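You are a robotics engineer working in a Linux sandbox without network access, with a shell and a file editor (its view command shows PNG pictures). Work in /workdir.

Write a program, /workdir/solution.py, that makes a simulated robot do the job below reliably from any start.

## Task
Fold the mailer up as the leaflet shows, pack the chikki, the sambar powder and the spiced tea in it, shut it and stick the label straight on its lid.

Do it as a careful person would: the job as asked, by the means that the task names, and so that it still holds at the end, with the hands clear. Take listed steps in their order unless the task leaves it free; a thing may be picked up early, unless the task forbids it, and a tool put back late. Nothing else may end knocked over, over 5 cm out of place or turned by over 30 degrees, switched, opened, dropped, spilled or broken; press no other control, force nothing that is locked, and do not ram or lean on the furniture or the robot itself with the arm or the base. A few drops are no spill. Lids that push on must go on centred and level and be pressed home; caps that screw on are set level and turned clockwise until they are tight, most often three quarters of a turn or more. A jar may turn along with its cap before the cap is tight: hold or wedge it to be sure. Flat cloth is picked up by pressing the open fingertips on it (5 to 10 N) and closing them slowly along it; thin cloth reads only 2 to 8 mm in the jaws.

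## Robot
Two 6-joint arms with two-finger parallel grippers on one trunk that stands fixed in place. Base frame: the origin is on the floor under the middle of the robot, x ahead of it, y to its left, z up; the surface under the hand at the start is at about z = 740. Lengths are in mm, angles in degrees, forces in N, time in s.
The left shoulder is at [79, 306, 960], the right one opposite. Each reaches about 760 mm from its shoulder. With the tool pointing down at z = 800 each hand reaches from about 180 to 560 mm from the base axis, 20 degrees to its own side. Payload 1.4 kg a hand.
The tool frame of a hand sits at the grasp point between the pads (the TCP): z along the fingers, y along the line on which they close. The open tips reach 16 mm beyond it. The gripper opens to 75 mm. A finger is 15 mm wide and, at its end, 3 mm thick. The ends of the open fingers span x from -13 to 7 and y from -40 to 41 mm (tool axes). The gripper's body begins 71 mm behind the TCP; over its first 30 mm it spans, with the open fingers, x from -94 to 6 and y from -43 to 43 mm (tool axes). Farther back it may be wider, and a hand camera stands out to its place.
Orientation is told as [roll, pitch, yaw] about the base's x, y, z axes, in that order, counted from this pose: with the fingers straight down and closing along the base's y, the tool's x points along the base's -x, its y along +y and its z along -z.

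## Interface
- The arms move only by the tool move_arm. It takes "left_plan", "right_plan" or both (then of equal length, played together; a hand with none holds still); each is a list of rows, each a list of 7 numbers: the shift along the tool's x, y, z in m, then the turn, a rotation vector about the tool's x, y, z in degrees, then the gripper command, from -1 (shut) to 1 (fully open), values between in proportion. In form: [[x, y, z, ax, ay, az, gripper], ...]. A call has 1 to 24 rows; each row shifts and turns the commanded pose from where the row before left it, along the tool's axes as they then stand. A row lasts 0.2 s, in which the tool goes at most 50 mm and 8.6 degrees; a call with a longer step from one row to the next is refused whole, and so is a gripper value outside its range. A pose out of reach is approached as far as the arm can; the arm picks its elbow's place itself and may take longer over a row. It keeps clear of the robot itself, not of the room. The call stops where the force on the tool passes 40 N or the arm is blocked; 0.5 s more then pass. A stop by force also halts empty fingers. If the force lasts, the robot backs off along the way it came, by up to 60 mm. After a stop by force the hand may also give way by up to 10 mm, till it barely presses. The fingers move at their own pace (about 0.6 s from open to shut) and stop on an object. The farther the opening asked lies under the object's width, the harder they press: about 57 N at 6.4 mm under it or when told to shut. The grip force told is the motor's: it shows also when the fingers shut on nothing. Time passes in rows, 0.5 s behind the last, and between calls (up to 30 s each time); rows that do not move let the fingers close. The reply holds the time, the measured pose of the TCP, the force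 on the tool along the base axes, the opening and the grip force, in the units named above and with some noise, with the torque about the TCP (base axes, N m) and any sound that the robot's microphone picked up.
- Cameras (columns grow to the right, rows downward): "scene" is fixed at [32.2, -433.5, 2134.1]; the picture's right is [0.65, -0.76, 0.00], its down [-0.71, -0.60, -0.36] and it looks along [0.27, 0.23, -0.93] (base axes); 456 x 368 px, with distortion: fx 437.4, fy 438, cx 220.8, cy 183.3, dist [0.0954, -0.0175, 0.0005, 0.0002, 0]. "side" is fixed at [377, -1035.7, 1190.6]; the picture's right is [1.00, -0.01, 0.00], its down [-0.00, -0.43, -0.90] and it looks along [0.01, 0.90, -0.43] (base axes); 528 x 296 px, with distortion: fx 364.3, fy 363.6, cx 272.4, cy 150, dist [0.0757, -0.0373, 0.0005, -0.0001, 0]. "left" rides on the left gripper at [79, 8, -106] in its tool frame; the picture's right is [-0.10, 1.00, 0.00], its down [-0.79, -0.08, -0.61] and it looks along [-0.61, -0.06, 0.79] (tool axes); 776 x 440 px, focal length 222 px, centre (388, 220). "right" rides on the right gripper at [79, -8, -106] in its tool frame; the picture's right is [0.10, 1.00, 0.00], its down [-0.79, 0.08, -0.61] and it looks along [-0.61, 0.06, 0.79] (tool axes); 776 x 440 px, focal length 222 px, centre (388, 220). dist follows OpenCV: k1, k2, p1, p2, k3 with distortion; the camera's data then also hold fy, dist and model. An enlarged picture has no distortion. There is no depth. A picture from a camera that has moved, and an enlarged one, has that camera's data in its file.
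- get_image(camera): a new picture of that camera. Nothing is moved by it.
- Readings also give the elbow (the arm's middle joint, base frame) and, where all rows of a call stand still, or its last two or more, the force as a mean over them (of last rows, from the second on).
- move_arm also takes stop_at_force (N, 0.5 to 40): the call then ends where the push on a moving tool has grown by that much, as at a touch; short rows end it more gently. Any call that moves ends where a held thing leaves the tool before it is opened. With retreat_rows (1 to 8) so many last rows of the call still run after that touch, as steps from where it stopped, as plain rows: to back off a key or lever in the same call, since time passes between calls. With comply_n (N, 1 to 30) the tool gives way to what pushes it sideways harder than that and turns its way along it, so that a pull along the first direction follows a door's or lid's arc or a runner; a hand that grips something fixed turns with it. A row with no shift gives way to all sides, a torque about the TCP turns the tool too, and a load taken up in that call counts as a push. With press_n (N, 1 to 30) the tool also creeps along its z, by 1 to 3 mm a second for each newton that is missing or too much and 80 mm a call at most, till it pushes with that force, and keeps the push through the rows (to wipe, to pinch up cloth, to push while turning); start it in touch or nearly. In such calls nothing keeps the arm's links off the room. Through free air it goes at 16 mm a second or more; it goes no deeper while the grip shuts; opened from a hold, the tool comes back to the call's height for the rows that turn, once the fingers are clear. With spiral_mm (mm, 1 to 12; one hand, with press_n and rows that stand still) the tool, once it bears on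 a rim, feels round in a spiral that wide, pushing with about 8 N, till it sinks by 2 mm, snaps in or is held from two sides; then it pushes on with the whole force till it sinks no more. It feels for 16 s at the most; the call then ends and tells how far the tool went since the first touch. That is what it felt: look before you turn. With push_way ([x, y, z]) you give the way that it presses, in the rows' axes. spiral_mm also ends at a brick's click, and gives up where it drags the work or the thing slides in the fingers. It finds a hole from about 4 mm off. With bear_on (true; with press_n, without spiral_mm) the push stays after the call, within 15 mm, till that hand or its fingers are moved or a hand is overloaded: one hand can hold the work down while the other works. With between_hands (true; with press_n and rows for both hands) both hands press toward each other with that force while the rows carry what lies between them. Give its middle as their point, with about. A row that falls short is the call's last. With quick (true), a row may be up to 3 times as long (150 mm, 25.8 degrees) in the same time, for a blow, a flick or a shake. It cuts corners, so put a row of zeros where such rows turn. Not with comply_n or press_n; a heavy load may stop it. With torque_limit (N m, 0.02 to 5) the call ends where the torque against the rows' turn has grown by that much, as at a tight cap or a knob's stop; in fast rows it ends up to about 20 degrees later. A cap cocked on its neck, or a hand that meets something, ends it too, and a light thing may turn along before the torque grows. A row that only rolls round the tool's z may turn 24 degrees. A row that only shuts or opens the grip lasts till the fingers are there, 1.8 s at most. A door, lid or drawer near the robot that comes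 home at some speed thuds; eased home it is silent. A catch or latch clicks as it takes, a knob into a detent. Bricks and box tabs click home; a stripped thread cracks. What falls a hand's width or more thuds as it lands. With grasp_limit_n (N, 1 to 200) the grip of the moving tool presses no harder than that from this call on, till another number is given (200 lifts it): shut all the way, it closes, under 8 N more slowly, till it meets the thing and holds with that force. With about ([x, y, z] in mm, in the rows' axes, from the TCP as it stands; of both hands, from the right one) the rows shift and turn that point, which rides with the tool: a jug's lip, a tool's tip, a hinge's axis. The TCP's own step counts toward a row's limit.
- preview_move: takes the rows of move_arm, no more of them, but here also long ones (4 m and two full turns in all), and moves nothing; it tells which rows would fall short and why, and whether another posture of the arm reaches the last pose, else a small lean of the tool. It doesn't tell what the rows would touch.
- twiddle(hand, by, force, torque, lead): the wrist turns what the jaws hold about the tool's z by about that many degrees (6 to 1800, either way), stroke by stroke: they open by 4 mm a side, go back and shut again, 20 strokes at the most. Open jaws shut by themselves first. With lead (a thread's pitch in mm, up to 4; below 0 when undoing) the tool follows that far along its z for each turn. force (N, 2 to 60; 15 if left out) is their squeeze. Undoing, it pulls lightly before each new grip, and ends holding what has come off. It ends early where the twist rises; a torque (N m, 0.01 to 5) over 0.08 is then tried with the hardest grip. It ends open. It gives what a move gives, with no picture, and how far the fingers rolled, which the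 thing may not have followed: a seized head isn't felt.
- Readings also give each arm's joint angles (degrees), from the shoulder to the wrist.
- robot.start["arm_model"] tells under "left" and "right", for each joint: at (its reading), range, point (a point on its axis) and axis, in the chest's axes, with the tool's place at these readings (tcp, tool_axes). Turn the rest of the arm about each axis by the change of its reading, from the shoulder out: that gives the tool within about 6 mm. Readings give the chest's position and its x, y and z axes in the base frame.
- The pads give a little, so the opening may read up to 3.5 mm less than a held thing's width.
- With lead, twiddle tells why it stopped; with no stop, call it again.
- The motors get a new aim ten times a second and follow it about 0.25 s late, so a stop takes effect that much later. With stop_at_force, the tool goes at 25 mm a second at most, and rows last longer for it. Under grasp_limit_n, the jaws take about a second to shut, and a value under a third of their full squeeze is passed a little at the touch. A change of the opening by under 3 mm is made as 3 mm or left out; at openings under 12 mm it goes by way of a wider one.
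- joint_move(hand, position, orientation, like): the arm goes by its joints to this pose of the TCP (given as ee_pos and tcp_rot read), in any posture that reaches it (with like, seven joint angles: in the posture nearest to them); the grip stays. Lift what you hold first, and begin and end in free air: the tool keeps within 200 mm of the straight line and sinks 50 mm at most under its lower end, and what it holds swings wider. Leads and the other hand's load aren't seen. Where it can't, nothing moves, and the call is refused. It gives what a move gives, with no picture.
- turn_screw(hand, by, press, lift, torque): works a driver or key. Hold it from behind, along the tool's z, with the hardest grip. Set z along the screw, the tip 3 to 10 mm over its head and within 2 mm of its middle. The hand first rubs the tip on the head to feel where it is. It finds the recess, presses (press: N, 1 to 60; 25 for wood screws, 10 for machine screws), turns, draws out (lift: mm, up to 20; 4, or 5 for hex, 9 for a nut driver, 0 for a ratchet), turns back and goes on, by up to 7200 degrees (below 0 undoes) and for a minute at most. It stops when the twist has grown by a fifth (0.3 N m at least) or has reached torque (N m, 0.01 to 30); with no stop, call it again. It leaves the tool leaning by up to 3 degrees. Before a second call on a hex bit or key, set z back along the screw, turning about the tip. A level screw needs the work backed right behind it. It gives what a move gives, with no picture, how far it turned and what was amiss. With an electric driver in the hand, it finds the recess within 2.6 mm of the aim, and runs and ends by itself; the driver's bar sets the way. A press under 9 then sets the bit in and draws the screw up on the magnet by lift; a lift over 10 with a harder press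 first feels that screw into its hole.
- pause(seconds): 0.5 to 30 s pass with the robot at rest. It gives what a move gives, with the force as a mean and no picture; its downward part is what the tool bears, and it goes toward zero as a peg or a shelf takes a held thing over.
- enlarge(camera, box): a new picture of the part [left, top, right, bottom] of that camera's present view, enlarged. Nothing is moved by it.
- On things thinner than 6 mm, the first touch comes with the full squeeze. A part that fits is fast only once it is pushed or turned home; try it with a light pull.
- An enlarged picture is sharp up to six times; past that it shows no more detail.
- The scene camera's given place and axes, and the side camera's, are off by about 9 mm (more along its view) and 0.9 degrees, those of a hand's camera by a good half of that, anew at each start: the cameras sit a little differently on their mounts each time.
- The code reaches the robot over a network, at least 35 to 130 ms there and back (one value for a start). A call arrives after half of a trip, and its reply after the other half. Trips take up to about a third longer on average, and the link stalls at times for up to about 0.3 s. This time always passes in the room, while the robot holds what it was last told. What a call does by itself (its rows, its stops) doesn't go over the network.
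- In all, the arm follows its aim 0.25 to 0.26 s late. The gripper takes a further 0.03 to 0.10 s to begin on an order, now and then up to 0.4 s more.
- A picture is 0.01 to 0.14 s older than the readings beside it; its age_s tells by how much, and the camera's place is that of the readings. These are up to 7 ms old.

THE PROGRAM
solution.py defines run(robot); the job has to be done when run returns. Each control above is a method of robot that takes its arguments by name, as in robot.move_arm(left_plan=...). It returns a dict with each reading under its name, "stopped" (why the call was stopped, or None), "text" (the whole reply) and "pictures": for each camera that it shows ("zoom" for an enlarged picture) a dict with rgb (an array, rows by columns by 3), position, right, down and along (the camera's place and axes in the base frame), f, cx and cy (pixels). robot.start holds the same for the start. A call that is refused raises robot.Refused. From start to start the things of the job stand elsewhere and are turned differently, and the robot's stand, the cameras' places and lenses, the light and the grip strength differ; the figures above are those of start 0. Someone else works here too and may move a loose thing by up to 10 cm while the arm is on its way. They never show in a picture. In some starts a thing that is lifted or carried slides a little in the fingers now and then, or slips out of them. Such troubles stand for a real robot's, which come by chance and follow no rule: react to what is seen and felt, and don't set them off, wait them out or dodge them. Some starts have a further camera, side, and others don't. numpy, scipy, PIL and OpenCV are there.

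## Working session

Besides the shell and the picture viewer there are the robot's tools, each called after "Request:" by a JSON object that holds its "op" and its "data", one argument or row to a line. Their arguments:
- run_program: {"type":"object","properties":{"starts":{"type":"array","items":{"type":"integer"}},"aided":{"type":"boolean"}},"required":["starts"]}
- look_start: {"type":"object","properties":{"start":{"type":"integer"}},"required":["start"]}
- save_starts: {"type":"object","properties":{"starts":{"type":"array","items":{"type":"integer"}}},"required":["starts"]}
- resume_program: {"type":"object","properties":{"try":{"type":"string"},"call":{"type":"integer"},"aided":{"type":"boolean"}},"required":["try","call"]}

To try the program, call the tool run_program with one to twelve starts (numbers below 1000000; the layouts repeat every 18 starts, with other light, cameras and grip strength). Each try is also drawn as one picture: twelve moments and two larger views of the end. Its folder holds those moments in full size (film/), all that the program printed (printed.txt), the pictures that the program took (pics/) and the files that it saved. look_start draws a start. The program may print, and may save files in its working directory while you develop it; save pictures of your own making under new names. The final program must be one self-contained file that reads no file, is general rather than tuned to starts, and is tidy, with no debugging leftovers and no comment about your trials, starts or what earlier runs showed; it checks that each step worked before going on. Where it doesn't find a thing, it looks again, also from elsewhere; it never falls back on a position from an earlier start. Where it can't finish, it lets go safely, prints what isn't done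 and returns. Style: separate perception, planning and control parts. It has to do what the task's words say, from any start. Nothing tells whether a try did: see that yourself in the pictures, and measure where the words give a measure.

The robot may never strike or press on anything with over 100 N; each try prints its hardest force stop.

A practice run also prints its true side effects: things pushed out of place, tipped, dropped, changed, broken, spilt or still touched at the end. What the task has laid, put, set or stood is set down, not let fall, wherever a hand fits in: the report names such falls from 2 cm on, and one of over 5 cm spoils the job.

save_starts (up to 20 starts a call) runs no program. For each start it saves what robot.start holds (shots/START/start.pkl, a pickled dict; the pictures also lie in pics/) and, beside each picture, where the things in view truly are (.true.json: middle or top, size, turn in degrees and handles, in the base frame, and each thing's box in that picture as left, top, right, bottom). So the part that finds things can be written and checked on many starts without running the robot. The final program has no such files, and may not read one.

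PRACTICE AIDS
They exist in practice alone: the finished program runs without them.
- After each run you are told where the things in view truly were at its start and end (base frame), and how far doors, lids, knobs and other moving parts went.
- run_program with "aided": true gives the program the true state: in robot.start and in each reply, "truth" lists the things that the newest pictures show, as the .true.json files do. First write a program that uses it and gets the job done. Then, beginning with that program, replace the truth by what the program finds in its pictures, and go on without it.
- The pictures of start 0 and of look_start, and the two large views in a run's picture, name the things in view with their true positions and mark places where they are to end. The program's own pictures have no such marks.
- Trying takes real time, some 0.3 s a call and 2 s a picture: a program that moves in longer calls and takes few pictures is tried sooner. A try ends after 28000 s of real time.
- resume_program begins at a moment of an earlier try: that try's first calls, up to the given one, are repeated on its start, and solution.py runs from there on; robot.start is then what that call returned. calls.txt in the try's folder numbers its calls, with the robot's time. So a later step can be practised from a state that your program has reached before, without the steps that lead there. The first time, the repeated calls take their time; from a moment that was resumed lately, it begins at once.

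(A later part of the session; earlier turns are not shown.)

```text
truly, at the start (base frame, mm): mailer middle [424.0, 96.0, 741.0], turned -89.0 degrees; chikki middle [410.0, -355.0, 749.0], turned -132.0 degrees; mailer inside top [428.0, 96.0, 743.0], turned -89.0 degrees; sambar powder middle [544.0, 401.0, 751.0], turned -81.0 degrees; spiced tea middle [351.0, -229.0, 751.0], turned -136.0 degrees; label middle [558.0, -235.0, 815.0], turned -80.0 degrees; mailer front wall middle [334.0, 94.0, 741.0], turned to 0.0 degrees (shut 90.0, open 0.0); mailer right inner wall middle [428.0, -103.0, 741.0], turned to 0.0 degrees (shut 90.0, open 0.0); mailer right front ear middle [338.0, -27.0, 741.0], turned to -0.0 degrees (shut 90.0, open 0.0); mailer left front ear middle [333.0, 215.0, 741.0], turned to -0.0 degrees (shut 90.0, open 0.0); mailer right wall top middle [428.0, -69.0, 741.0], turned to 0.0 degrees (shut 90.0, open 0.0); mailer right outer wall middle [427.0, -34.0, 741.0], turned to -0.0 degrees (shut 90.0, open 0.0); mailer left outer wall middle [422.0, 226.0, 741.0], turned to -0.0 degrees (shut 90.0, open 0.0); mailer back wall middle [515.0, 98.0, 741.0], turned to -0.0 degrees (shut 90.0, open 0.0); mailer left wall top middle [421.0, 260.0, 741.0], turned to 0.0 degrees (shut 90.0, open 0.0); label feeder middle [595.0, -228.0, 777.0], turned -80.0 degrees
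truly, at the end (base frame, mm): mailer middle [401.0, 26.0, 741.0], turned -91.0 degrees; chikki middle [370.0, -465.0, 749.0], turned 151.0 degrees; mailer inside top [405.0, 26.0, 743.0], turned -91.0 degrees; sambar powder middle [544.0, 401.0, 751.0], turned -81.0 degrees; spiced tea middle [480.0, -413.0, 751.0], turned 164.0 degrees; label middle [558.0, -235.0, 815.0], turned -80.0 degrees; mailer right wall top middle [397.0, -112.0, 794.0], turned to 37.7 degrees (shut 90.0, open 0.0); mailer right inner wall middle [398.0, -84.0, 811.0], turned to 64.7 degrees (shut 90.0, open 0.0); mailer left inner wall middle [406.0, 224.0, 750.0], turned to 15.4 degrees (shut 90.0, open 0.0); mailer left wall top middle [405.0, 191.0, 742.0], turned to 0.9 degrees (shut 90.0, open 0.0); mailer right lid wing middle [505.0, -87.0, 850.0], turned to -1.3 degrees (shut 90.0, open 0.0); mailer right outer wall middle [398.0, -92.0, 766.0], turned to 51.3 degrees (shut 90.0, open 0.0); mailer right back ear middle [438.0, -75.0, 776.0], turned to 77.8 degrees (shut 90.0, open 0.0); mailer left front ear middle [366.0, 124.0, 775.0], turned to 85.2 degrees (shut 90.0, open 0.0); mailer left lid wing middle [506.0, 133.0, 853.0], turned to 12.6 degrees (shut 90.0, open 0.0); mailer right front ear middle [361.0, -70.0, 775.0], turned to 85.7 degrees (shut 90.0, open 0.0)
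truly, parts that move: mailer front wall turns from 90 (shut) to 0 (open) degrees: 0 at the start, 0 to 139.7 on the way, 82.2 at the end; mailer right inner wall turns from 90 (shut) to 0 (open) degrees: 0 at the start, 0 to 111.6 on the way, 64.7 at the end; mailer right front ear turns from 90 (shut) to 0 (open) degrees: -0 at the start, -10 to 146.6 on the way, 85.7 at the end; mailer left front ear turns from 90 (shut) to 0 (open) degrees: -0 at the start, -10 to 146.1 on the way, 85.2 at the end; mailer right wall top turns from 90 (shut) to 0 (open) degrees: 0 at the start, -1.5 to 72.4 on the way, 37.7 at the end; mailer right outer wall turns from 90 (shut) to 0 (open) degrees: -0 at the start, -2 to 90.4 on the way, 51.3 at the end; mailer left outer wall turns from 90 (shut) to 0 (open) degrees: -0 at the start, -0.1 to 2.5 on the way, 0.1 at the end; mailer back wall turns from 90 (shut) to 0 (open) degrees: -0 at the start, -0.5 to 141.4 on the way, 91.3 at the end
starting the front wall: stopped in row 2 (right hand): the held thing left the tool; the commanded pose is now the measured one
starting the back wall: stopped in row 19 (left hand): the arm was blocked; the commanded pose is now the measured one
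folding the back wall: stopped in row 4 (left hand): the arm was blocked; the commanded pose is now the measured one
folding an ear: the fingers shut on nothing
folding an ear: stopped in row 3 (left hand): the force on the tool passed its limit at 40 N (the readings are from after the stop); the commanded pose is now the measured one
rolling a side wall: stopped in row 2 (right hand): the force on the tool passed its limit at 40 N (the readings are from after the stop); the commanded pose is now the measured one
rolling a side wall: stopped in row 2 (right hand): the force on the tool passed its limit at 42 N (the readings are from after the stop); the commanded pose is now the measured one
Failed: rolling a side wall. Not done: fold the side walls; pack the cartons; shut the lid; stick the label straight on the lid.

start 6: the program ran to its end; ended at 209 s after 104 calls; force stops 0; side effects: none; picture: runs/083_start6/film.png
truly, at the start (base frame, mm): mailer middle [399.0, 138.0, 741.0], turned -125.0 degrees; chikki middle [264.0, -294.0, 749.0], turned 94.0 degrees; mailer inside top [403.0, 136.0, 743.0], turned -125.0 degrees; sambar powder middle [282.0, 369.0, 751.0], turned -91.0 degrees; spiced tea middle [569.0, -153.0, 751.0], turned -112.0 degrees; label middle [417.0, -302.0, 815.0], turned -82.0 degrees; mailer right inner wall middle [285.0, -25.0, 741.0], turned to 0.0 degrees (shut 90.0, open 0.0); mailer right front ear middle [257.0, 90.0, 741.0], turned to -0.0 degrees (shut 90.0, open 0.0); mailer right wall top middle [304.0, 3.0, 741.0], turned to 0.0 degrees (shut 90.0, open 0.0); mailer right outer wall middle [324.0, 32.0, 741.0], turned to -0.0 degrees (shut 90.0, open 0.0); mailer right back ear middle [402.0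, -12.0, 741.0], turned to 0.0 degrees (shut 90.0, open 0.0); mailer front wall middle [325.0, 190.0, 741.0], turned to 0.0 degrees (shut 90.0, open 0.0); mailer right lid wing middle [483.0, -56.0, 741.0], turned to 0.0 degrees (shut 90.0, open 0.0); label feeder middle [455.0, -297.0, 777.0], turned -82.0 degrees; mailer back wall middle [473.0, 86.0, 741.0], turned to -0.0 degrees (shut 90.0, open 0.0); mailer left front ear middle [396.0, 288.0, 741.0], turned to -0.0 degrees (shut 90.0, open 0.0)
truly, at the end (base frame, mm): mailer middle [311.0, 37.0, 742.0], turned -92.0 degrees; chikki middle [360.0, -449.0, 749.0], turned 155.0 degrees; mailer inside top [315.0, 37.0, 743.0], turned -92.0 degrees; sambar powder middle [367.0, 448.0, 751.0], turned 27.0 degrees; spiced tea middle [569.0, -153.0, 751.0], turned -112.0 degrees; label middle [417.0, -302.0, 815.0], turned -82.0 degrees; mailer left inner wall middle [318.0, 235.0, 748.0], turned to 13.4 degrees (shut 90.0, open 0.0); mailer right inner wall middle [304.0, -161.0, 748.0], turned to 13.7 degrees (shut 90.0, open 0.0); mailer left wall top middle [317.0, 202.0, 742.0], turned to -1.3 degrees (shut 90.0, open 0.0); mailer right wall top middle [305.0, -128.0, 742.0], turned to -1.2 degrees (shut 90.0, open 0.0); mailer left outer wall middle [315.0, 167.0, 742.0], turned to 0.0 degrees (shut 90.0, open 0.0); mailer right outer wall middle [306.0, -93.0, 742.0], turned to 0.1 degrees (shut 90.0, open 0.0); label feeder middle [455.0, -297.0, 777.0], turned -82.0 degrees; mailer left back ear middle [404.0, 155.0, 742.0], turned to 0.1 degrees (shut 90.0, open 0.0); mailer right back ear middle [396.0, -87.0, 742.0], turned to 0.1 degrees (shut 90.0, open 0.0); mailer left front ear middle [226.0,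 161.0, 742.0], turned to 0.1 degrees (shut 90.0, open 0.0)
truly, parts that move: mailer right inner wall turns from 90 (shut) to 0 (open) degrees: 0 at the start, 0 to 38.9 on the way, 13.7 at the end; mailer right front ear turns from 90 (shut) to 0 (open) degrees: -0 at the start, -0 to 0.4 on the way, 0.4 at the end; mailer right wall top turns from 90 (shut) to 0 (open) degrees: 0 at the start, -1.3 to 0.7 on the way, -1.2 at the end; mailer right outer wall turns from 90 (shut) to 0 (open) degrees: -0 at the start, -0.1 to 0.1 on the way, 0.1 at the end; mailer right back ear turns from 90 (shut) to 0 (open) degrees: 0 at the start, 0 to 0.1 on the way, 0.1 at the end; mailer front wall turns from 90 (shut) to 0 (open) degrees: 0 at the start, 0 to 0.1 on the way, 0.1 at the end; mailer right lid wing turns from 90 (shut) to 0 (open) degrees: 0 at the start, 0 to 0 on the way, 0 at the end; mailer back wall turns from 90 (shut) to 0 (open) degrees: -0 at the start, -0.1 to -0 on the way, -0.1 at the end
starting the front wall: the arm doesn't get to its aim
starting the front wall: stopped (right hand): the arm was blocked (hand on the robot's body); the commanded pose is now the measured one
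starting the front wall: the arm doesn't get to its aim
Failed: starting the front wall. Not done: fold the front and back walls; fold the ears; fold the side walls; pack the cartons; shut the lid; stick the label straight on the lid.

start 9: the program ran to its end; ended at 267 s after 150 calls; force stops 0; side effects: none; picture: runs/083_start9/film.png
truly, at the start (base frame, mm): mailer middle [360.0, 124.0, 741.0], turned -100.0 degrees; chikki middle [529.0, -251.0, 749.0], turned -88.0 degrees; mailer inside top [364.0, 123.0, 743.0], turned -100.0 degrees; sambar powder middle [586.0, 450.0, 751.0], turned 4.0 degrees; spiced tea middle [407.0, -238.0, 751.0], turned 9.0 degrees; label middle [595.0, -59.0, 815.0], turned -125.0 degrees; mailer left outer wall middle [381.0, 252.0, 741.0], turned to 0.0 degrees (shut 90.0, open 0.0); mailer left wall top middle [387.0, 286.0, 741.0], turned to -0.0 degrees (shut 90.0, open 0.0); mailer left front ear middle [292.0, 258.0, 741.0], turned to 0.0 degrees (shut 90.0, open 0.0); mailer left inner wall middle [393.0, 320.0, 741.0], turned to 0.0 degrees (shut 90.0, open 0.0); mailer left back ear middle [468.0, 228.0, 741.0], turned to 0.0 degrees (shut 90.0, open 0.0); mailer front wall middle [271.0, 138.0, 741.0], turned to 0.0 degrees (shut 90.0, open 0.0); mailer back wall middle [449.0, 109.0, 741.0], turned to -0.0 degrees (shut 90.0, open 0.0); mailer left lid wing middle [556.0, 203.0, 741.0], turned to 0.0 degrees (shut 90.0, open 0.0); mailer lid middle [537.0, 94.0, 741.0], turned to -0.0 degrees (shut 90.0, open 0.0); mailer right outer wall middle [338.0, -5.0, 742.0], turned to 0.0 degrees (shut 90.0, open 0.0)
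truly, at the end (base frame, mm): mailer middle [327.0, 11.0, 742.0], turned -77.0 degrees; chikki middle [529.0, -251.0, 749.0], turned -88.0 degrees; mailer inside top [331.0, 12.0, 743.0], turned -77.0 degrees; sambar powder middle [586.0, 450.0, 751.0], turned 4.0 degrees; spiced tea middle [383.0, -426.0, 751.0], turned -21.0 degrees; label middle [595.0, -59.0, 815.0], turned -125.0 degrees; mailer left inner wall middle [282.0, 205.0, 748.0], turned to 13.2 degrees (shut 90.0, open 0.0); mailer right inner wall middle [373.0, -182.0, 748.0], turned to 13.8 degrees (shut 90.0, open 0.0); mailer left wall top middle [289.0, 172.0, 742.0], turned to -1.5 degrees (shut 90.0, open 0.0); mailer right wall top middle [365.0, -149.0, 742.0], turned to -1.2 degrees (shut 90.0, open 0.0); mailer left outer wall middle [297.0, 138.0, 742.0], turned to 0.1 degrees (shut 90.0, open 0.0); mailer right front ear middle [268.0, -127.0, 742.0], turned to 0.6 degrees (shut 90.0, open 0.0); mailer right outer wall middle [357.0, -115.0, 742.0], turned to 0.1 degrees (shut 90.0, open 0.0); mailer left back ear middle [386.0, 150.0, 742.0], turned to 0.2 degrees (shut 90.0, open 0.0); mailer left front ear middle [213.0, 109.0, 742.0], turned to 0.2 degrees (shut 90.0, open 0.0); mailer right back ear middle [442.0, -86.0, 742.0], turned to 0.0 degrees (shut 90.0, open 0.0)
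truly, parts that move: mailer left outer wall turns from 90 (shut) to 0 (open) degrees: 0 at the start, -0.1 to 0.1 on the way, 0.1 at the end; mailer left wall top turns from 90 (shut) to 0 (open) degrees: -0 at the start, -1.5 to 0.8 on the way, -1.5 at the end; mailer left front ear turns from 90 (shut) to 0 (open) degrees: 0 at the start, 0 to 0.2 on the way, 0.2 at the end; mailer left inner wall turns from 90 (shut) to 0 (open) degrees: 0 at the start, 0 to 38.6 on the way, 13.2 at the end; mailer left back ear turns from 90 (shut) to 0 (open) degrees: 0 at the start, 0 to 0.2 on the way, 0.2 at the end; mailer front wall turns from 90 (shut) to 0 (open) degrees: 0 at the start, 0 to 0.3 on the way, 0.3 at the end; mailer back wall turns from 90 (shut) to 0 (open) degrees: -0 at the start, -0.1 to -0 on the way, -0 at the end; mailer left lid wing turns from 90 (shut) to 0 (open) degrees: 0 at the start, 0 to 0.3 on the way, 0.3 at the end
starting the front wall: the fingers shut on nothing
starting the front wall: the fingers shut on nothing
starting the front wall: stopped in row 7 (right hand): the arm was blocked (arm near the robot's body); the commanded pose is now the measured one
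Failed: starting the front wall. Not done: fold the front and back walls; fold the ears; fold the side walls; pack the cartons; shut the lid; stick the label straight on the lid.

start 12: the program ran to its end; ended at 854 s after 417 calls; force stops 2, the hardest at 40 N; side effects: none; picture: runs/083_start12/film.png
truly, at the start (base frame, mm): mailer middle [461.0, 86.0, 741.0], turned 27.0 degrees; chikki middle [450.0, -237.0, 749.0], turned -107.0 degrees; mailer inside top [459.0, 89.0, 743.0], turned 27.0 degrees; sambar powder middle [554.0, 445.0, 751.0], turned 28.0 degrees; spiced tea middle [365.0, -136.0, 751.0], turned 0.0 degrees; label middle [530.0, -211.0, 815.0], turned -99.0 degrees; mailer left lid wing middle [280.0, 195.0, 741.0], turned to 0.0 degrees (shut 90.0, open 0.0); mailer lid middle [378.0, 245.0, 741.0], turned to -0.0 degrees (shut 90.0, open 0.0); mailer back wall middle [419.0, 166.0, 741.0], turned to -0.0 degrees (shut 90.0, open 0.0); mailer left back ear middle [312.0, 109.0, 741.0], turned to 0.0 degrees (shut 90.0, open 0.0); mailer tuck flap middle [339.0, 321.0, 741.0], turned to -0.0 degrees (shut 90.0, open 0.0); mailer left outer wall middle [346.0, 26.0, 741.0], turned to -0.0 degrees (shut 90.0, open 0.0); mailer right lid wing middle [476.0, 297.0, 741.0], turned to 0.0 degrees (shut 90.0, open 0.0); mailer left wall top middle [315.0, 10.0, 741.0], turned to 0.0 degrees (shut 90.0, open 0.0); mailer right back ear middle [527.0, 221.0, 741.0], turned to 0.0 degrees (shut 90.0, open 0.0); mailer left inner wall middle [284.0, -6.0, 741.0], turned to 0.0 degrees (shut 90.0, open 0.0)
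truly, at the end (base frame, mm): mailer middle [222.0, -141.0, 791.0], turned -76.0 degrees; chikki middle [368.0, -395.0, 749.0], turned -17.0 degrees; mailer inside top [225.0, -140.0, 788.0], turned -76.0 degrees; sambar powder middle [554.0, 445.0, 751.0], turned 28.0 degrees; spiced tea middle [332.0, -492.0, 751.0], turned -34.0 degrees; label middle [530.0, -211.0, 815.0], turned -99.0 degrees; mailer right inner wall middle [304.0, -234.0, 826.0], turned to 65.4 degrees (shut 90.0, open 0.0); mailer right front ear middle [255.0, -233.0, 840.0], turned to 85.1 degrees (shut 90.0, open 0.0); mailer right wall top middle [299.0, -265.0, 818.0], turned to 42.8 degrees (shut 90.0, open 0.0); mailer right outer wall middle [271.0, -251.0, 804.0], turned to 48.8 degrees (shut 90.0, open 0.0); mailer right back ear middle [295.0, -225.0, 776.0], turned to 79.6 degrees (shut 90.0, open 0.0); mailer front wall middle [215.0, -143.0, 861.0], turned to 81.9 degrees (shut 90.0, open 0.0); mailer right lid wing middle [393.0, -211.0, 760.0], turned to 1.2 degrees (shut 90.0, open 0.0); mailer back wall middle [281.0, -125.0, 752.0], turned to 79.4 degrees (shut 90.0, open 0.0); mailer lid middle [364.0, -104.0, 760.0], turned to -25.4 degrees (shut 90.0, open 0.0); mailer left front ear middle [206.0, -43.0, 841.0], turned to 81.4 degrees (shut 90.0, open 0.0)
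truly, parts that move: mailer left lid wing turns from 90 (shut) to 0 (open) degrees: 0 at the start, 0 to 37.3 on the way, 10.1 at the end; mailer lid turns from 90 (shut) to 0 (open) degrees: -0 at the start, -52.7 to 3.2 on the way, -25.4 at the end; mailer back wall turns from 90 (shut) to 0 (open) degrees: -0 at the start, -0.3 to 146 on the way, 79.4 at the end; mailer left back ear turns from 90 (shut) to 0 (open) degrees: 0 at the start, -22.3 to 136.9 on the way, 73 at the end; mailer tuck flap turns from 90 (shut) to 0 (open) degrees: -0 at the start, -11.6 to 0.1 on the way, -11.6 at the end; mailer left outer wall turns from 90 (shut) to 0 (open) degrees: -0 at the start, -1.3 to 14.3 on the way, 14.3 at the end; mailer right lid wing turns from 90 (shut) to 0 (open) degrees: 0 at the start, -0.3 to 1.2 on the way, 1.2 at the end; mailer left wall top turns from 90 (shut) to 0 (open) degrees: 0 at the start, -5 to 1.9 on the way, -0.2 at the end
starting a side wall: stopped in row 4 (left hand): the force on the tool passed its limit at 40 N (the readings are from after the stop); the commanded pose is now the measured one
folding an ear: the fingers shut on nothing
folding an ear: stopped in row 3 (right hand): the force on the tool passed its limit at 40 N (the readings are from after the stop); the commanded pose is now the measured one
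rolling a side wall: stopped in row 2 (right hand): the held thing left the tool; the commanded pose is now the measured one
rolling a side wall: the fingers shut on nothing
rolling a side wall: the fingers shut on nothing
Failed: rolling a side wall. Not done: fold the side walls; pack the cartons; shut the lid; stick the label straight on the lid.

start 13: the program ran to its end; ended at 422 s after 222 calls; force stops 1, the hardest at 40 N; side effects: none; picture: runs/083_start13/film.png
truly, at the start (base frame, mm): mailer middle [480.0, 123.0, 741.0], turned -80.0 degrees; chikki middle [467.0, -385.0, 749.0], turned -79.0 degrees; mailer inside top [484.0, 123.0, 743.0], turned -80.0 degrees; sambar powder middle [532.0, 389.0, 751.0], turned 172.0 degrees; spiced tea middle [414.0, -177.0, 751.0], turned 25.0 degrees; label middle [672.0, -214.0, 815.0], turned -94.0 degrees; mailer right front ear middle [413.0, -12.0, 741.0], turned to -0.0 degrees (shut 90.0, open 0.0); mailer left inner wall middle [446.0, 319.0, 741.0], turned to 0.0 degrees (shut 90.0, open 0.0); mailer right inner wall middle [514.0, -74.0, 741.0], turned to 0.0 degrees (shut 90.0, open 0.0); mailer right wall top middle [508.0, -40.0, 741.0], turned to 0.0 degrees (shut 90.0, open 0.0); mailer left wall top middle [452.0, 285.0, 741.0], turned to 0.0 degrees (shut 90.0, open 0.0); mailer right outer wall middle [502.0, -5.0, 741.0], turned to -0.0 degrees (shut 90.0, open 0.0); mailer front wall middle [391.0, 107.0, 741.0], turned to 0.0 degrees (shut 90.0, open 0.0); mailer left front ear middle [372.0, 227.0, 741.0], turned to -0.0 degrees (shut 90.0, open 0.0); mailer left outer wall middle [458.0, 251.0, 741.0], turned to -0.0 degrees (shut 90.0, open 0.0); mailer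 left back ear middle [547.0, 257.0, 741.0], turned to 0.0 degrees (shut 90.0, open 0.0)
truly, at the end (base frame, mm): mailer middle [407.0, 5.0, 742.0], turned -94.0 degrees; chikki middle [467.0, -385.0, 749.0], turned -79.0 degrees; mailer inside top [411.0, 5.0, 743.0], turned -94.0 degrees; sambar powder middle [381.0, 422.0, 751.0], turned -160.0 degrees; spiced tea middle [371.0, -440.0, 751.0], turned -24.0 degrees; label middle [474.0, -218.0, 740.0], turned 159.0 degrees; mailer right inner wall middle [393.0, -193.0, 749.0], turned to 14.2 degrees (shut 90.0, open 0.0); mailer left inner wall middle [421.0, 202.0, 752.0], turned to 19.4 degrees (shut 90.0, open 0.0); mailer right wall top middle [395.0, -159.0, 742.0], turned to -0.8 degrees (shut 90.0, open 0.0); mailer left front ear middle [352.0, 131.0, 771.0], turned to -1.1 degrees (shut 90.0, open 0.0); mailer left wall top middle [419.0, 170.0, 742.0], turned to 0.6 degrees (shut 90.0, open 0.0); mailer right outer wall middle [398.0, -125.0, 742.0], turned to -0.1 degrees (shut 90.0, open 0.0); mailer right front ear middle [363.0, -89.0, 775.0], turned to 85.5 degrees (shut 90.0, open 0.0); mailer right back ear middle [477.0, -121.0, 765.0], turned to -7.6 degrees (shut 90.0, open 0.0); mailer left outer wall middle [416.0, 135.0, 742.0], turned to 0.0 degrees (shut 90.0, open 0.0); mailer right lid wing middle [545.0, -115.0, 821.0], turned to 8.7 degrees (shut 90.0, open 0.0)
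truly, parts that move: mailer right front ear turns from 90 (shut) to 0 (open) degrees: -0 at the start, -9.2 to 146.2 on the way, 85.5 at the end; mailer left inner wall turns from 90 (shut) to 0 (open) degrees: 0 at the start, 0 to 49.8 on the way, 19.4 at the end; mailer right inner wall turns from 90 (shut) to 0 (open) degrees: 0 at the start, 0 to 38.3 on the way, 14.2 at the end; mailer right wall top turns from 90 (shut) to 0 (open) degrees: 0 at the start, -1.4 to 0.8 on the way, -0.8 at the end; mailer left wall top turns from 90 (shut) to 0 (open) degrees: 0 at the start, -3.1 to 0.7 on the way, 0.6 at the end; mailer right outer wall turns from 90 (shut) to 0 (open) degrees: -0 at the start, -0.1 to 1.5 on the way, -0.1 at the end; mailer front wall turns from 90 (shut) to 0 (open) degrees: 0 at the start, 0 to 139.3 on the way, 82.3 at the end; mailer left front ear turns from 90 (shut) to 0 (open) degrees: -0 at the start, -9.2 to 0.1 on the way, -1.1 at the end
starting a side wall: stopped in row 5 (left hand): the force on the tool passed its limit at 40 N (the readings are from after the stop); the commanded pose is now the measured one
starting the back wall: stopped in row 19 (left hand): the arm was blocked; the commanded pose is now the measured one
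folding an ear: the fingers shut on nothing
folding an ear: there is no room for the hand
folding an ear: there is no room for the hand
Failed: folding an ear. Not done: fold the ears; fold the side walls; pack the cartons; shut the lid; stick the label straight on the lid.

start 14: the program ran to its end; ended at 1821 s after 981 calls; force stops 0; side effects: none; picture: runs/083_start14/film.png
truly, at the start (base frame, mm): mailer middle [255.0, 18.0, 741.0], turned -88.0 degrees; chikki middle [308.0, -394.0, 749.0], turned 10.0 degrees; mailer inside top [259.0, 18.0, 743.0], turned -88.0 degrees; sambar powder middle [368.0, 337.0, 751.0], turned 66.0 degrees; spiced tea middle [561.0, -397.0, 751.0], turned -14.0 degrees; label middle [422.0, -241.0, 815.0], turned -110.0 degrees; mailer back wall middle [345.0, 22.0, 741.0], turned to -0.0 degrees (shut 90.0, open 0.0); mailer front wall middle [165.0, 15.0, 741.0], turned to 0.0 degrees (shut 90.0, open 0.0); mailer left outer wall middle [250.0, 148.0, 741.0], turned to -0.0 degrees (shut 90.0, open 0.0); mailer left back ear middle [339.0, 143.0, 741.0], turned to 0.0 degrees (shut 90.0, open 0.0); mailer right inner wall middle [263.0, -181.0, 741.0], turned to 0.0 degrees (shut 90.0, open 0.0); mailer right outer wall middle [260.0, -112.0, 741.0], turned to -0.0 degrees (shut 90.0, open 0.0); mailer right back ear middle [349.0, -99.0, 741.0], turned to 0.0 degrees (shut 90.0, open 0.0); mailer left front ear middle [161.0, 136.0, 741.0], turned to -0.0 degrees (shut 90.0, open 0.0); mailer left wall top middle [248.0, 183.0, 741.0], turned to 0.0 degrees (shut 90.0, open 0.0); label feeder middle [458.0, -254.0, 777.0], turned -110.0 degrees
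truly, at the end (base frame, mm): mailer middle [261.0, 93.0, 742.0], turned -86.0 degrees; chikki middle [308.0, -394.0, 749.0], turned 10.0 degrees; mailer inside top [265.0, 93.0, 743.0], turned -86.0 degrees; sambar powder middle [368.0, 337.0, 751.0], turned 66.0 degrees; spiced tea middle [561.0, -397.0, 751.0], turned -14.0 degrees; label middle [422.0, -241.0, 815.0], turned -110.0 degrees; mailer left inner wall middle [248.0, 291.0, 742.0], turned to 0.1 degrees (shut 90.0, open 0.0); label feeder middle [458.0, -254.0, 777.0], turned -110.0 degrees; mailer left back ear middle [342.0, 220.0, 742.0], turned to 0.1 degrees (shut 90.0, open 0.0); mailer right inner wall middle [274.0, -105.0, 747.0], turned to 11.2 degrees (shut 90.0, open 0.0); mailer left wall top middle [250.0, 257.0, 742.0], turned to 0.1 degrees (shut 90.0, open 0.0); mailer left outer wall middle [252.0, 222.0, 742.0], turned to 0.1 degrees (shut 90.0, open 0.0); mailer right wall top middle [272.0, -72.0, 742.0], turned to -1.4 degrees (shut 90.0, open 0.0); mailer left lid wing middle [433.0, 215.0, 742.0], turned to 0.2 degrees (shut 90.0, open 0.0); mailer right outer wall middle [270.0, -37.0, 742.0], turned to 0.0 degrees (shut 90.0, open 0.0); mailer right back ear middle [358.0, -22.0, 742.0], turned to 0.6 degrees (shut 90.0, open 0.0)
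truly, parts that move: mailer back wall turns from 90 (shut) to 0 (open) degrees: -0 at the start, -0.1 to -0 on the way, -0.1 at the end; mailer front wall turns from 90 (shut) to 0 (open) degrees: 0 at the start, 0 to 0 on the way, 0 at the end; mailer left outer wall turns from 90 (shut) to 0 (open) degrees: -0 at the start, -0 to 0.1 on the way, 0.1 at the end; mailer left back ear turns from 90 (shut) to 0 (open) degrees: 0 at the start, 0 to 0.1 on the way, 0.1 at the end; mailer right inner wall turns from 90 (shut) to 0 (open) degrees: 0 at the start, 0 to 34.3 on the way, 11.2 at the end; mailer right outer wall turns from 90 (shut) to 0 (open) degrees: -0 at the start, -0.1 to -0 on the way, 0 at the end; mailer right back ear turns from 90 (shut) to 0 (open) degrees: 0 at the start, 0 to 0.7 on the way, 0.6 at the end; mailer left front ear turns from 90 (shut) to 0 (open) degrees: -0 at the start, -0 to 0.1 on the way, 0.1 at the end
: there is no way to shove it
bringing the mailer within reach: there is no way to shove it
moving the sambar powder aside: it keeps moving
moving the sambar powder aside: it keeps moving
moving the sambar powder aside: it keeps moving
moving the sambar powder aside: it keeps moving
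moving the sambar powder aside: it keeps moving
bringing the mailer within reach: there is no way to shove it
bringing the mailer within reach: there is no way to shove it
bringing the mailer within reach: there is no way to shove it
bringing the mailer within reach: there is no way to shove it
bringing the mailer within reach: there is no way to shove it
bringing the mailer within reach: there is no way to shove it
moving the sambar powder aside: it keeps moving
moving the sambar powder aside: it keeps moving
moving the sambar powder aside: it keeps moving
moving the sambar powder aside: it keeps moving
moving the sambar powder aside: it keeps moving
starting a side wall: there is no room for the hand
bringing the mailer within reach: there is no way to shove it
bringing the mailer within reach: there is no way to shove it
bringing the mailer within reach: there is no way to shove it
bringing the mailer within reach: there is no way to shove it
bringing the mailer within reach: there is no way to shove it
bringing the mailer within reach: there is no way to shove it
moving the sambar powder aside: it keeps moving
moving the sambar powder aside: it keeps moving
moving the sambar powder aside: it keeps moving
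moving the sambar powder aside: it keeps moving
moving the sambar powder aside: it keeps moving
starting a side wall: there is no room for the hand
bringing the mailer within reach: there is no way to shove it
bringing the mailer within reach: there is no way to shove it
bringing the mailer within reach: there is no way to shove it
bringing the mailer within reach: there is no way to shove it
bringing the mailer within reach: there is no way to shove it
bringing the mailer within reach: there is no way to shove it
moving the sambar powder aside: it keeps moving
moving the sambar powder aside: it keeps moving
moving the sambar powder aside: it keeps moving
moving the sambar powder aside: it keeps moving
moving the sambar powder aside: it keeps moving
starting a side wall: there is no room for the hand
Failed: starting a side wall. Not done: fold the front and back walls; fold the ears; fold the side walls; pack the cartons; shut the lid; stick the label straight on the lid.

start 15: the program ran to its end; ended at 409 s after 216 calls; force stops 1, the hardest at 40 N; side effects: none; picture: runs/083_start15/film.png
truly, at the start (base frame, mm): mailer middle [444.0, 128.0, 741.0], turned -117.0 degrees; chikki middle [377.0, -312.0, 749.0], turned 164.0 degrees; mailer inside top [448.0, 127.0, 743.0], turned -117.0 degrees; sambar powder middle [583.0, 437.0, 751.0], turned -77.0 degrees; spiced tea middle [447.0, -220.0, 751.0], turned 79.0 degrees; label middle [679.0, -191.0, 815.0], turned -108.0 degrees; mailer right front ear middle [310.0, 60.0, 741.0], turned to -0.0 degrees (shut 90.0, open 0.0); mailer front wall middle [363.0, 169.0, 741.0], turned to 0.0 degrees (shut 90.0, open 0.0); mailer right outer wall middle [385.0, 12.0, 741.0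], turned to -0.0 degrees (shut 90.0, open 0.0); mailer right wall top middle [370.0, -19.0, 741.0], turned to 0.0 degrees (shut 90.0, open 0.0); mailer right inner wall middle [354.0, -49.0, 741.0], turned to 0.0 degrees (shut 90.0, open 0.0); mailer left front ear middle [419.0, 277.0, 741.0], turned to -0.0 degrees (shut 90.0, open 0.0); mailer right back ear middle [469.0, -20.0, 741.0], turned to 0.0 degrees (shut 90.0, open 0.0); mailer back wall middle [525.0, 88.0, 741.0], turned to -0.0 degrees (shut 90.0, open 0.0); mailer left outer wall middle [502.0, 245.0, 741.0], turned to -0.0 degrees (shut 90.0, open 0.0); mailer left wall top middle [518.0, 276.0, 741.0], turned to 0.0 degrees (shut 90.0, open 0.0)
truly, at the end (base frame, mm): mailer middle [369.0, -20.0, 742.0], turned -93.0 degrees; chikki middle [350.0, -443.0, 749.0], turned 154.0 degrees; mailer inside top [373.0, -20.0, 743.0], turned -93.0 degrees; sambar powder middle [583.0, 437.0, 751.0], turned -77.0 degrees; spiced tea middle [487.0, -325.0, 751.0], turned -3.0 degrees; label middle [679.0, -191.0, 815.0], turned -108.0 degrees; mailer right inner wall middle [359.0, -218.0, 749.0], turned to 14.4 degrees (shut 90.0, open 0.0); mailer left inner wall middle [379.0, 177.0, 751.0], turned to 17.0 degrees (shut 90.0, open 0.0); mailer right wall top middle [361.0, -185.0, 742.0], turned to -0.8 degrees (shut 90.0, open 0.0); mailer left wall top middle [377.0, 144.0, 742.0], turned to 0.5 degrees (shut 90.0, open 0.0); mailer left front ear middle [309.0, 104.0, 771.0], turned to -8.6 degrees (shut 90.0, open 0.0); mailer right outer wall middle [362.0, -150.0, 742.0], turned to 0.1 degrees (shut 90.0, open 0.0); mailer right front ear middle [328.0, -115.0, 774.0], turned to 85.3 degrees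 (shut 90.0, open 0.0); mailer right back ear middle [438.0, -144.0, 767.0], turned to -12.6 degrees (shut 90.0, open 0.0); mailer left outer wall middle [375.0, 110.0, 741.0], turned to -0.0 degrees (shut 90.0, open 0.0); mailer right lid wing middle [491.0, -137.0, 836.0], turned to 0.2 degrees (shut 90.0, open 0.0)
truly, parts that move: mailer right front ear turns from 90 (shut) to 0 (open) degrees: -0 at the start, -21.1 to 146 on the way, 85.3 at the end; mailer front wall turns from 90 (shut) to 0 (open) degrees: 0 at the start, 0 to 144 on the way, 84.3 at the end; mailer right outer wall turns from 90 (shut) to 0 (open) degrees: -0 at the start, -0.1 to 1.2 on the way, 0.1 at the end; mailer right wall top turns from 90 (shut) to 0 (open) degrees: 0 at the start, -1.5 to 0.5 on the way, -0.8 at the end; mailer right inner wall turns from 90 (shut) to 0 (open) degrees: 0 at the start, 0 to 39.1 on the way, 14.4 at the end; mailer left front ear turns from 90 (shut) to 0 (open) degrees: -0 at the start, -21.1 to 0.2 on the way, -8.6 at the end; mailer right back ear turns from 90 (shut) to 0 (open) degrees: 0 at the start, -12.6 to 0.2 on the way, -12.6 at the end; mailer back wall turns from 90 (shut) to 0 (open) degrees: -0 at the start, -0.2 to 147.1 on the way, 68.3 at the end
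starting the front wall: stopped in row 3 (right hand): the force on the tool passed its limit at 40 N (the readings are from after the stop); the commanded pose is now the measured one
folding an ear: the fingers shut on nothing
folding an ear: there is no room for the hand
folding an ear: there is no room for the hand
folding an ear: there is no room for the hand
Failed: folding an ear. Not done: fold the ears; fold the side walls; pack the cartons; shut the lid; stick the label straight on the lid.

start 16: the program ran to its end; ended at 1170 s after 641 calls; force stops 0; side effects: none; picture: runs/083_start16/film.png
truly, at the start (base frame, mm): mailer middle [331.0, 86.0, 741.0], turned -53.0 degrees; chikki middle [584.0, -456.0, 749.0], turned 71.0 degrees; mailer inside top [335.0, 88.0, 743.0], turned -53.0 degrees; sambar powder middle [335.0, 400.0, 751.0], turned 62.0 degrees; spiced tea middle [352.0, -316.0, 751.0], turned -145.0 degrees; label middle [495.0, -246.0, 815.0], turned -94.0 degrees; mailer front wall middle [260.0, 32.0, 741.0], turned to 0.0 degrees (shut 90.0, open 0.0); label feeder middle [533.0, -248.0, 777.0], turned -94.0 degrees; mailer left front ear middle [187.0, 129.0, 741.0], turned to -0.0 degrees (shut 90.0, open 0.0); mailer left outer wall middle [253.0, 190.0, 741.0], turned to -0.0 degrees (shut 90.0, open 0.0); mailer left wall top middle [232.0, 217.0, 741.0], turned to 0.0 degrees (shut 90.0, open 0.0); mailer back wall middle [404.0, 141.0, 741.0], turned to -0.0 degrees (shut 90.0, open 0.0); mailer left back ear middle [330.0, 236.0, 741.0], turned to 0.0 degrees (shut 90.0, open 0.0); mailer right front ear middle [333.0, -64.0, 741.0], turned to -0.0 degrees (shut 90.0, open 0.0); mailer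 left inner wall middle [211.0, 245.0, 741.0], turned to 0.0 degrees (shut 90.0, open 0.0); mailer right inner wall middle [452.0, -73.0, 741.0], turned to 0.0 degrees (shut 90.0, open 0.0)
truly, at the end (base frame, mm): mailer middle [355.0, -13.0, 742.0], turned -85.0 degrees; chikki middle [584.0, -456.0, 749.0], turned 71.0 degrees; mailer inside top [359.0, -12.0, 743.0], turned -85.0 degrees; sambar powder middle [335.0, 400.0, 751.0], turned 62.0 degrees; spiced tea middle [389.0, -412.0, 751.0], turned 162.0 degrees; label middle [495.0, -246.0, 815.0], turned -94.0 degrees; mailer left inner wall middle [337.0, 186.0, 742.0], turned to 0.0 degrees (shut 90.0, open 0.0); mailer right inner wall middle [373.0, -211.0, 742.0], turned to 0.1 degrees (shut 90.0, open 0.0); mailer left wall top middle [340.0, 152.0, 742.0], turned to 0.0 degrees (shut 90.0, open 0.0); mailer right wall top middle [370.0, -177.0, 742.0], turned to -0.0 degrees (shut 90.0, open 0.0); mailer left outer wall middle [343.0, 117.0, 742.0], turned to -0.0 degrees (shut 90.0, open 0.0); mailer right outer wall middle [366.0, -142.0, 742.0], turned to -0.0 degrees (shut 90.0, open 0.0); mailer right front ear middle [277.0, -141.0, 742.0], turned to 0.1 degrees (shut 90.0, open 0.0); mailer left back ear middle [433.0, 116.0, 742.0], turned to 1.1 degrees (shut 90.0, open 0.0); mailer left front ear middle [255.0, 100.0, 742.0], turned to 0.1 degrees (shut 90.0, open 0.0); mailer right back ear middle [454.0, -125.0, 742.0], turned to 0.1 degrees (shut 90.0, open 0.0)
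truly, parts that move: mailer front wall turns from 90 (shut) to 0 (open) degrees: 0 at the start, 0 to 0 on the way, 0 at the end; mailer left front ear turns from 90 (shut) to 0 (open) degrees: -0 at the start, -0 to 0.1 on the way, 0.1 at the end; mailer left outer wall turns from 90 (shut) to 0 (open) degrees: -0 at the start, -0 to -0 on the way, -0 at the end; mailer left wall top turns from 90 (shut) to 0 (open) degrees: 0 at the start, 0 to 0 on the way, 0 at the end; mailer back wall turns from 90 (shut) to 0 (open) degrees: -0 at the start, -0 to -0 on the way, -0 at the end; mailer left back ear turns from 90 (shut) to 0 (open) degrees: 0 at the start, 0 to 1.1 on the way, 1.1 at the end; mailer right front ear turns from 90 (shut) to 0 (open) degrees: -0 at the start, -0 to 0.2 on the way, 0.1 at the end; mailer left inner wall turns from 90 (shut) to 0 (open) degrees: 0 at the start, 0 to 0 on the way, 0 at the end
moving the sambar powder aside: it keeps moving
moving the sambar powder aside: it keeps moving
moving the sambar powder aside: it keeps moving
moving the sambar powder aside: it keeps moving
moving the sambar powder aside: it keeps moving
moving the sambar powder aside: it keeps moving
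moving the sambar powder aside: it keeps moving
moving the sambar powder aside: it keeps moving
moving the sambar powder aside: it keeps moving
moving the sambar powder aside: it keeps moving
moving the sambar powder aside: it keeps moving
moving the sambar powder aside: it keeps moving
moving the sambar powder aside: it keeps moving
moving the sambar powder aside: it keeps moving
moving the sambar powder aside: it keeps moving
starting a side wall: the fingers shut on nothing
moving the sambar powder aside: it keeps moving
moving the sambar powder aside: it keeps moving
moving the sambar powder aside: it keeps moving
moving the sambar powder aside: it keeps moving
moving the sambar powder aside: it keeps moving
starting a side wall: the fingers shut on nothing
moving the sambar powder aside: it keeps moving
moving the sambar powder aside: it keeps moving
moving the sambar powder aside: it keeps moving
moving the sambar powder aside: it keeps moving
moving the sambar powder aside: it keeps moving
starting a side wall: the fingers shut on nothing
Failed: starting a side wall. Not done: fold the front and back walls; fold the ears; fold the side walls; pack the cartons; shut the lid; stick the label straight on the lid.
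```

```bash
cd /workdir; head -62 runs/083_start0/log.txt | cut -c1-200
```

```text
== #0 t0 cpu1 survey
    #4 look L True q0.69/423 d [-121.    20.9   -5.4] E(417 -66 -79) T(430 -55 -78 t0) 
    #4 look R True q0.75/400 d [  5.2 -12.4   1.6] E(419 -62 -78) T(430 -55 -78 t0) 
    #8 look L True q0.76/442 d [ 5.1 -0.6 -0.1] E(418 -62 -78) T(430 -55 -78 t0) 
    #8 look R True q0.84/449 d [-0.5 -1.3 -0.7] E(419 -61 -77) T(430 -55 -78 t0) 
    find True sambar powder (376 276 73) sambar T(387 283 751 y-107 t0)
    find True chikki (460 -543 17) chikki T(466 -539 749 y-163 t0)
    find True spiced tea (392 -356 50) spiced T(400 -350 751 y-130 t0)
== #8 t9 cpu6 calibrate L
    #10 look L True q0.85/279 d [-7.4  5.4 -0.7] E(417 -61 -78) T(430 -55 -78 t0) 
    #12 look L True q0.84/276 d [ 0.6 -4.2 -0.1] E(418 -61 -78) T(430 -55 -78 t0) 
    #14 look L True q0.85/319 d [-2.7  1.7  2.5] E(418 -61 -78) T(430 -55 -78 t0) 
   park L
   -> E(418 -61 -78) T(430 -55 -78 t0) 
== #15 t27 cpu8 calibrate R
    #17 look R True q0.90/285 d [ 2.9 -1.5 -0.6] E(418 -61 -78) T(430 -55 -78 t0) 
    #19 look R True q0.90/256 d [ 2.9 -3.  -0.3] E(419 -59 -77) T(430 -55 -78 t0) 
    #21 look R True q0.93/315 d [ 1.4 -1.1 -0.1] E(419 -58 -77) T(430 -55 -78 t0) 
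   park R
   -> E(419 -58 -77) T(430 -55 -78 t0) 
    find True sambar powder (374 278 73) sambar T(387 283 751 y-107 t0)
    find True chikki (456 -541 17) chikki T(466 -539 749 y-163 t0)
    find True spiced tea (390 -353 51) spiced T(400 -350 751 y-130 t0)
   -> E(419 -58 -77) T(430 -55 -78 t0) 
   things sambar(374 278 73) sambar T(387 283 751 y-107 t0) chikki(456 -541 17) chikki T(466 -539 749 y-163 t0) spiced(390 -353 51) spiced T(400 -350 751 y-130 t0) feeder (605 -307 -75) label  T(614 -
   place (350 -10 -90) EarFolL -0.03 EarFolR -0.03
   plan_shove ('(350 -10 -90)', [(array([-156. ,   65.5]), 't0>-180,c180'), (array([156. ,  65.5]), 't0>-180,c-20')])
== #22 t42 cpu28 pick_up sambar powder 
   carry L 1.30 (0,0,0,25,(-476 64 98)) 3.9table 4.2J6 4.0table 3.2J4
    #24 look L True q0.65/11 d [ 0.9 -0.3  0.1] E(419 -58 -77) T(430 -55 -78 t0) 
    sharpen False (374 278 73) sambar T(387 283 751 y-107 t0)
== #24 t66 cpu29 seek_carton sambar powder
    find True sambar powder (374 277 73) sambar T(387 283 751 y-107 t0)
   -> sambar T(387 283 751 y-107 t0) chikki T(466 -539 749 y-163 t0) spiced T(400 -350 751 y-130 t0)
   carry L 1.30 (0,0,0,25,(-475 64 98)) 3.9table 4.2J6 4.0table 3.2J4
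    #30 look L True q0.63/10 d [ 0.4 -0.2  0. ] E(418 -58 -77) T(430 -55 -78 t0) 
    sharpen False (374 277 73) sambar T(387 283 751 y-107 t0)
== #30 t77 cpu31 seek_carton sambar powder
    find True sambar powder (373 277 73) sambar T(387 283 751 y-107 t0)
   -> sambar T(387 283 751 y-107 t0) chikki T(466 -539 749 y-163 t0) spiced T(400 -350 751 y-130 t0)
   carry L 1.30 (0,0,0,25,(-475 64 98)) 3.9table 4.2J6 4.0table 3.2J4
    #36 look L True q0.64/11 d [-0.   0.1  0. ] E(418 -58 -77) T(430 -55 -78 t0) 
    sharpen False (373 277 73) sambar T(387 283 751 y-107 t0)
== #36 t85 cpu33 seek_carton sambar powder
    find True sambar powder (374 277 74) sambar T(387 283 751 y-107 t0)
   -> sambar T(387 283 751 y-107 t0) chikki T(466 -539 749 y-163 t0) spiced T(400 -350 751 y-130 t0)
!!! #40 moving the sambar powder aside: it keeps moving
   park L
   park R
    #43 look L True q0.80/358 d [ 1.9 -3.1  0.5] E(421 -56 -78) T(430 -55 -78 t0) 
    #44 look R True q0.82/397 d [-4.   4.5  0. ] E(418 -59 -78) T(430 -55 -78 t0) 
   recovered E(418 -59 -78) T(430 -55 -78 t0) 
== #44 t98 cpu35 pick_up sambar powder 
   carry L 1.30 (0,0,0,25,(-476 64 98)) 3.9table 4.1J6 4.0table 3.2J4
    #46 look L True q0.62/10 d [ 0.7 -0.3  0.1] E(418 -58 -78) T(430 -55 -78 t0) 
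    sharpen False (374 277 74) sambar T(387 283 751 y-107 t0)
== #46 t105 cpu36 seek_carton sambar powder
    find True sambar powder (373 278 73) sambar T(387 283 751 y-107 t0)
   -> sambar T(387 283 751 y-107 t0) chikki T(466 -539 749 y-163 t0) spiced T(400 -350 751 y-130 t0)
   carry L 1.30 (0,0,0,25,(-476 64 98)) 3.9table 4.2J6 4.0table 3.2J4
    #52 look L True q0.63/10 d [-0.  -0.3 -0.1] E(418 -58 -78) T(430 -55 -78 t0) 
    sharpen False (373 278 73) sambar T(387 283 751 y-107 t0)
```

```bash
cd /workdir; cat > dev/mont.py <<'E'
import sys,cv2,numpy as np
# mont.py out scale files...
out,sc=sys.argv[1],float(sys.argv[2]); ims=[cv2.imread(f) for f in sys.argv[3:]]
ims=[cv2.resize(i,(int(776*sc),int(440*sc)),interpolation=cv2.INTER_AREA) for i in ims]
for i,f in zip(ims,sys.argv[3:]): cv2.putText(i,f.split('start')[-1].replace('.jpg','').replace('.png',''),(3,14),0,0.45,(0,255,255),1)
n=2 if sc>0.7 else 3
while len(ims)%n: ims.append(ims[0]*0)
cv2.imwrite(out,np.vstack([np.hstack(ims[i:i+n]) for i in range(0,len(ims),n)]))
E
grep -m2 "sharpen" runs/083_start{0,1,2,3,4,6,9,12,13,14,15,16}/log.txt | cut -c1-140; ls runs/083_start0/pics | sed -n 20,40p | tr '\n' ' '; python dev/mont.py viz/m.png 0.9 runs/083_start0/look_0024_l.jpg $(ls runs/083_start1/look_00{24,25,26}_l.jpg 2>/dev/null)
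```

```text
runs/083_start0/log.txt:    sharpen False (374 278 73) sambar T(387 283 751 y-107 t0)
runs/083_start0/log.txt:    sharpen False (374 277 73) sambar T(387 283 751 y-107 t0)
runs/083_start1/log.txt:    sharpen True (583 225 -31) sambar T(593 218 751 y149 t0)
runs/083_start2/log.txt:    sharpen True (419 -284 -39) chikki T(422 -293 749 y-40 t0)
runs/083_start2/log.txt:    sharpen True (245 -189 -26) spiced T(253 -197 751 y-26 t0)
runs/083_start3/log.txt:    sharpen False (344 325 -104) sambar T(328 332 751 y81 t0)
runs/083_start3/log.txt:    sharpen False (343 323 78) sambar T(328 332 751 y81 t0)
runs/083_start4/log.txt:    sharpen True (396 -359 47) chikki T(410 -355 749 y-132 t0)
runs/083_start4/log.txt:    sharpen True (338 -231 43) spiced T(351 -229 751 y-136 t0)
runs/083_start6/log.txt:    sharpen True (277 374 -90) sambar T(282 369 751 y-91 t0)
runs/083_start6/log.txt:    sharpen True (268 -291 -86) chikki T(264 -294 749 y94 t0)
runs/083_start9/log.txt:    sharpen True (400 -240 7) spiced T(407 -238 751 y9 t0)
runs/083_start12/log.txt:    sharpen False (457 -234 75) chikki T(450 -237 749 y-107 t0)
runs/083_start12/log.txt:    sharpen True (460 -238 75) chikki T(450 -237 749 y-107 t0)
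runs/083_start13/log.txt:    sharpen True (549 372 -10) sambar T(532 389 751 y172 t0)
runs/083_start13/log.txt:    sharpen True (414 -188 22) spiced T(414 -177 751 y25 t0)
runs/083_start14/log.txt:    sharpen False (354 336 65) sambar T(368 337 751 y66 t0)
runs/083_start14/log.txt:    sharpen False (353 334 66) sambar T(368 337 751 y66 t0)
runs/083_start15/log.txt:    sharpen True (395 -307 -13) chikki T(377 -312 749 y164 t0)
runs/083_start15/log.txt:    sharpen True (466 -212 -100) spiced T(447 -220 751 y79 t0)
runs/083_start16/log.txt:    sharpen False (315 406 62) sambar T(335 400 751 y62 t0)
runs/083_start16/log.txt:    sharpen False (310 402 65) sambar T(335 400 751 y62 t0)
014_left.png 017_left.json 017_left.png 021_right.json 021_right.png 023_right.json 023_right.png 026_right.json 026_right.png 030_left.json 030_left.png 034_left.json 034_left.png 035_right.json 035_right.png 037_left.json 037_left.png 041_left.json 041_left.png 042_right.json 042_right.png 
```

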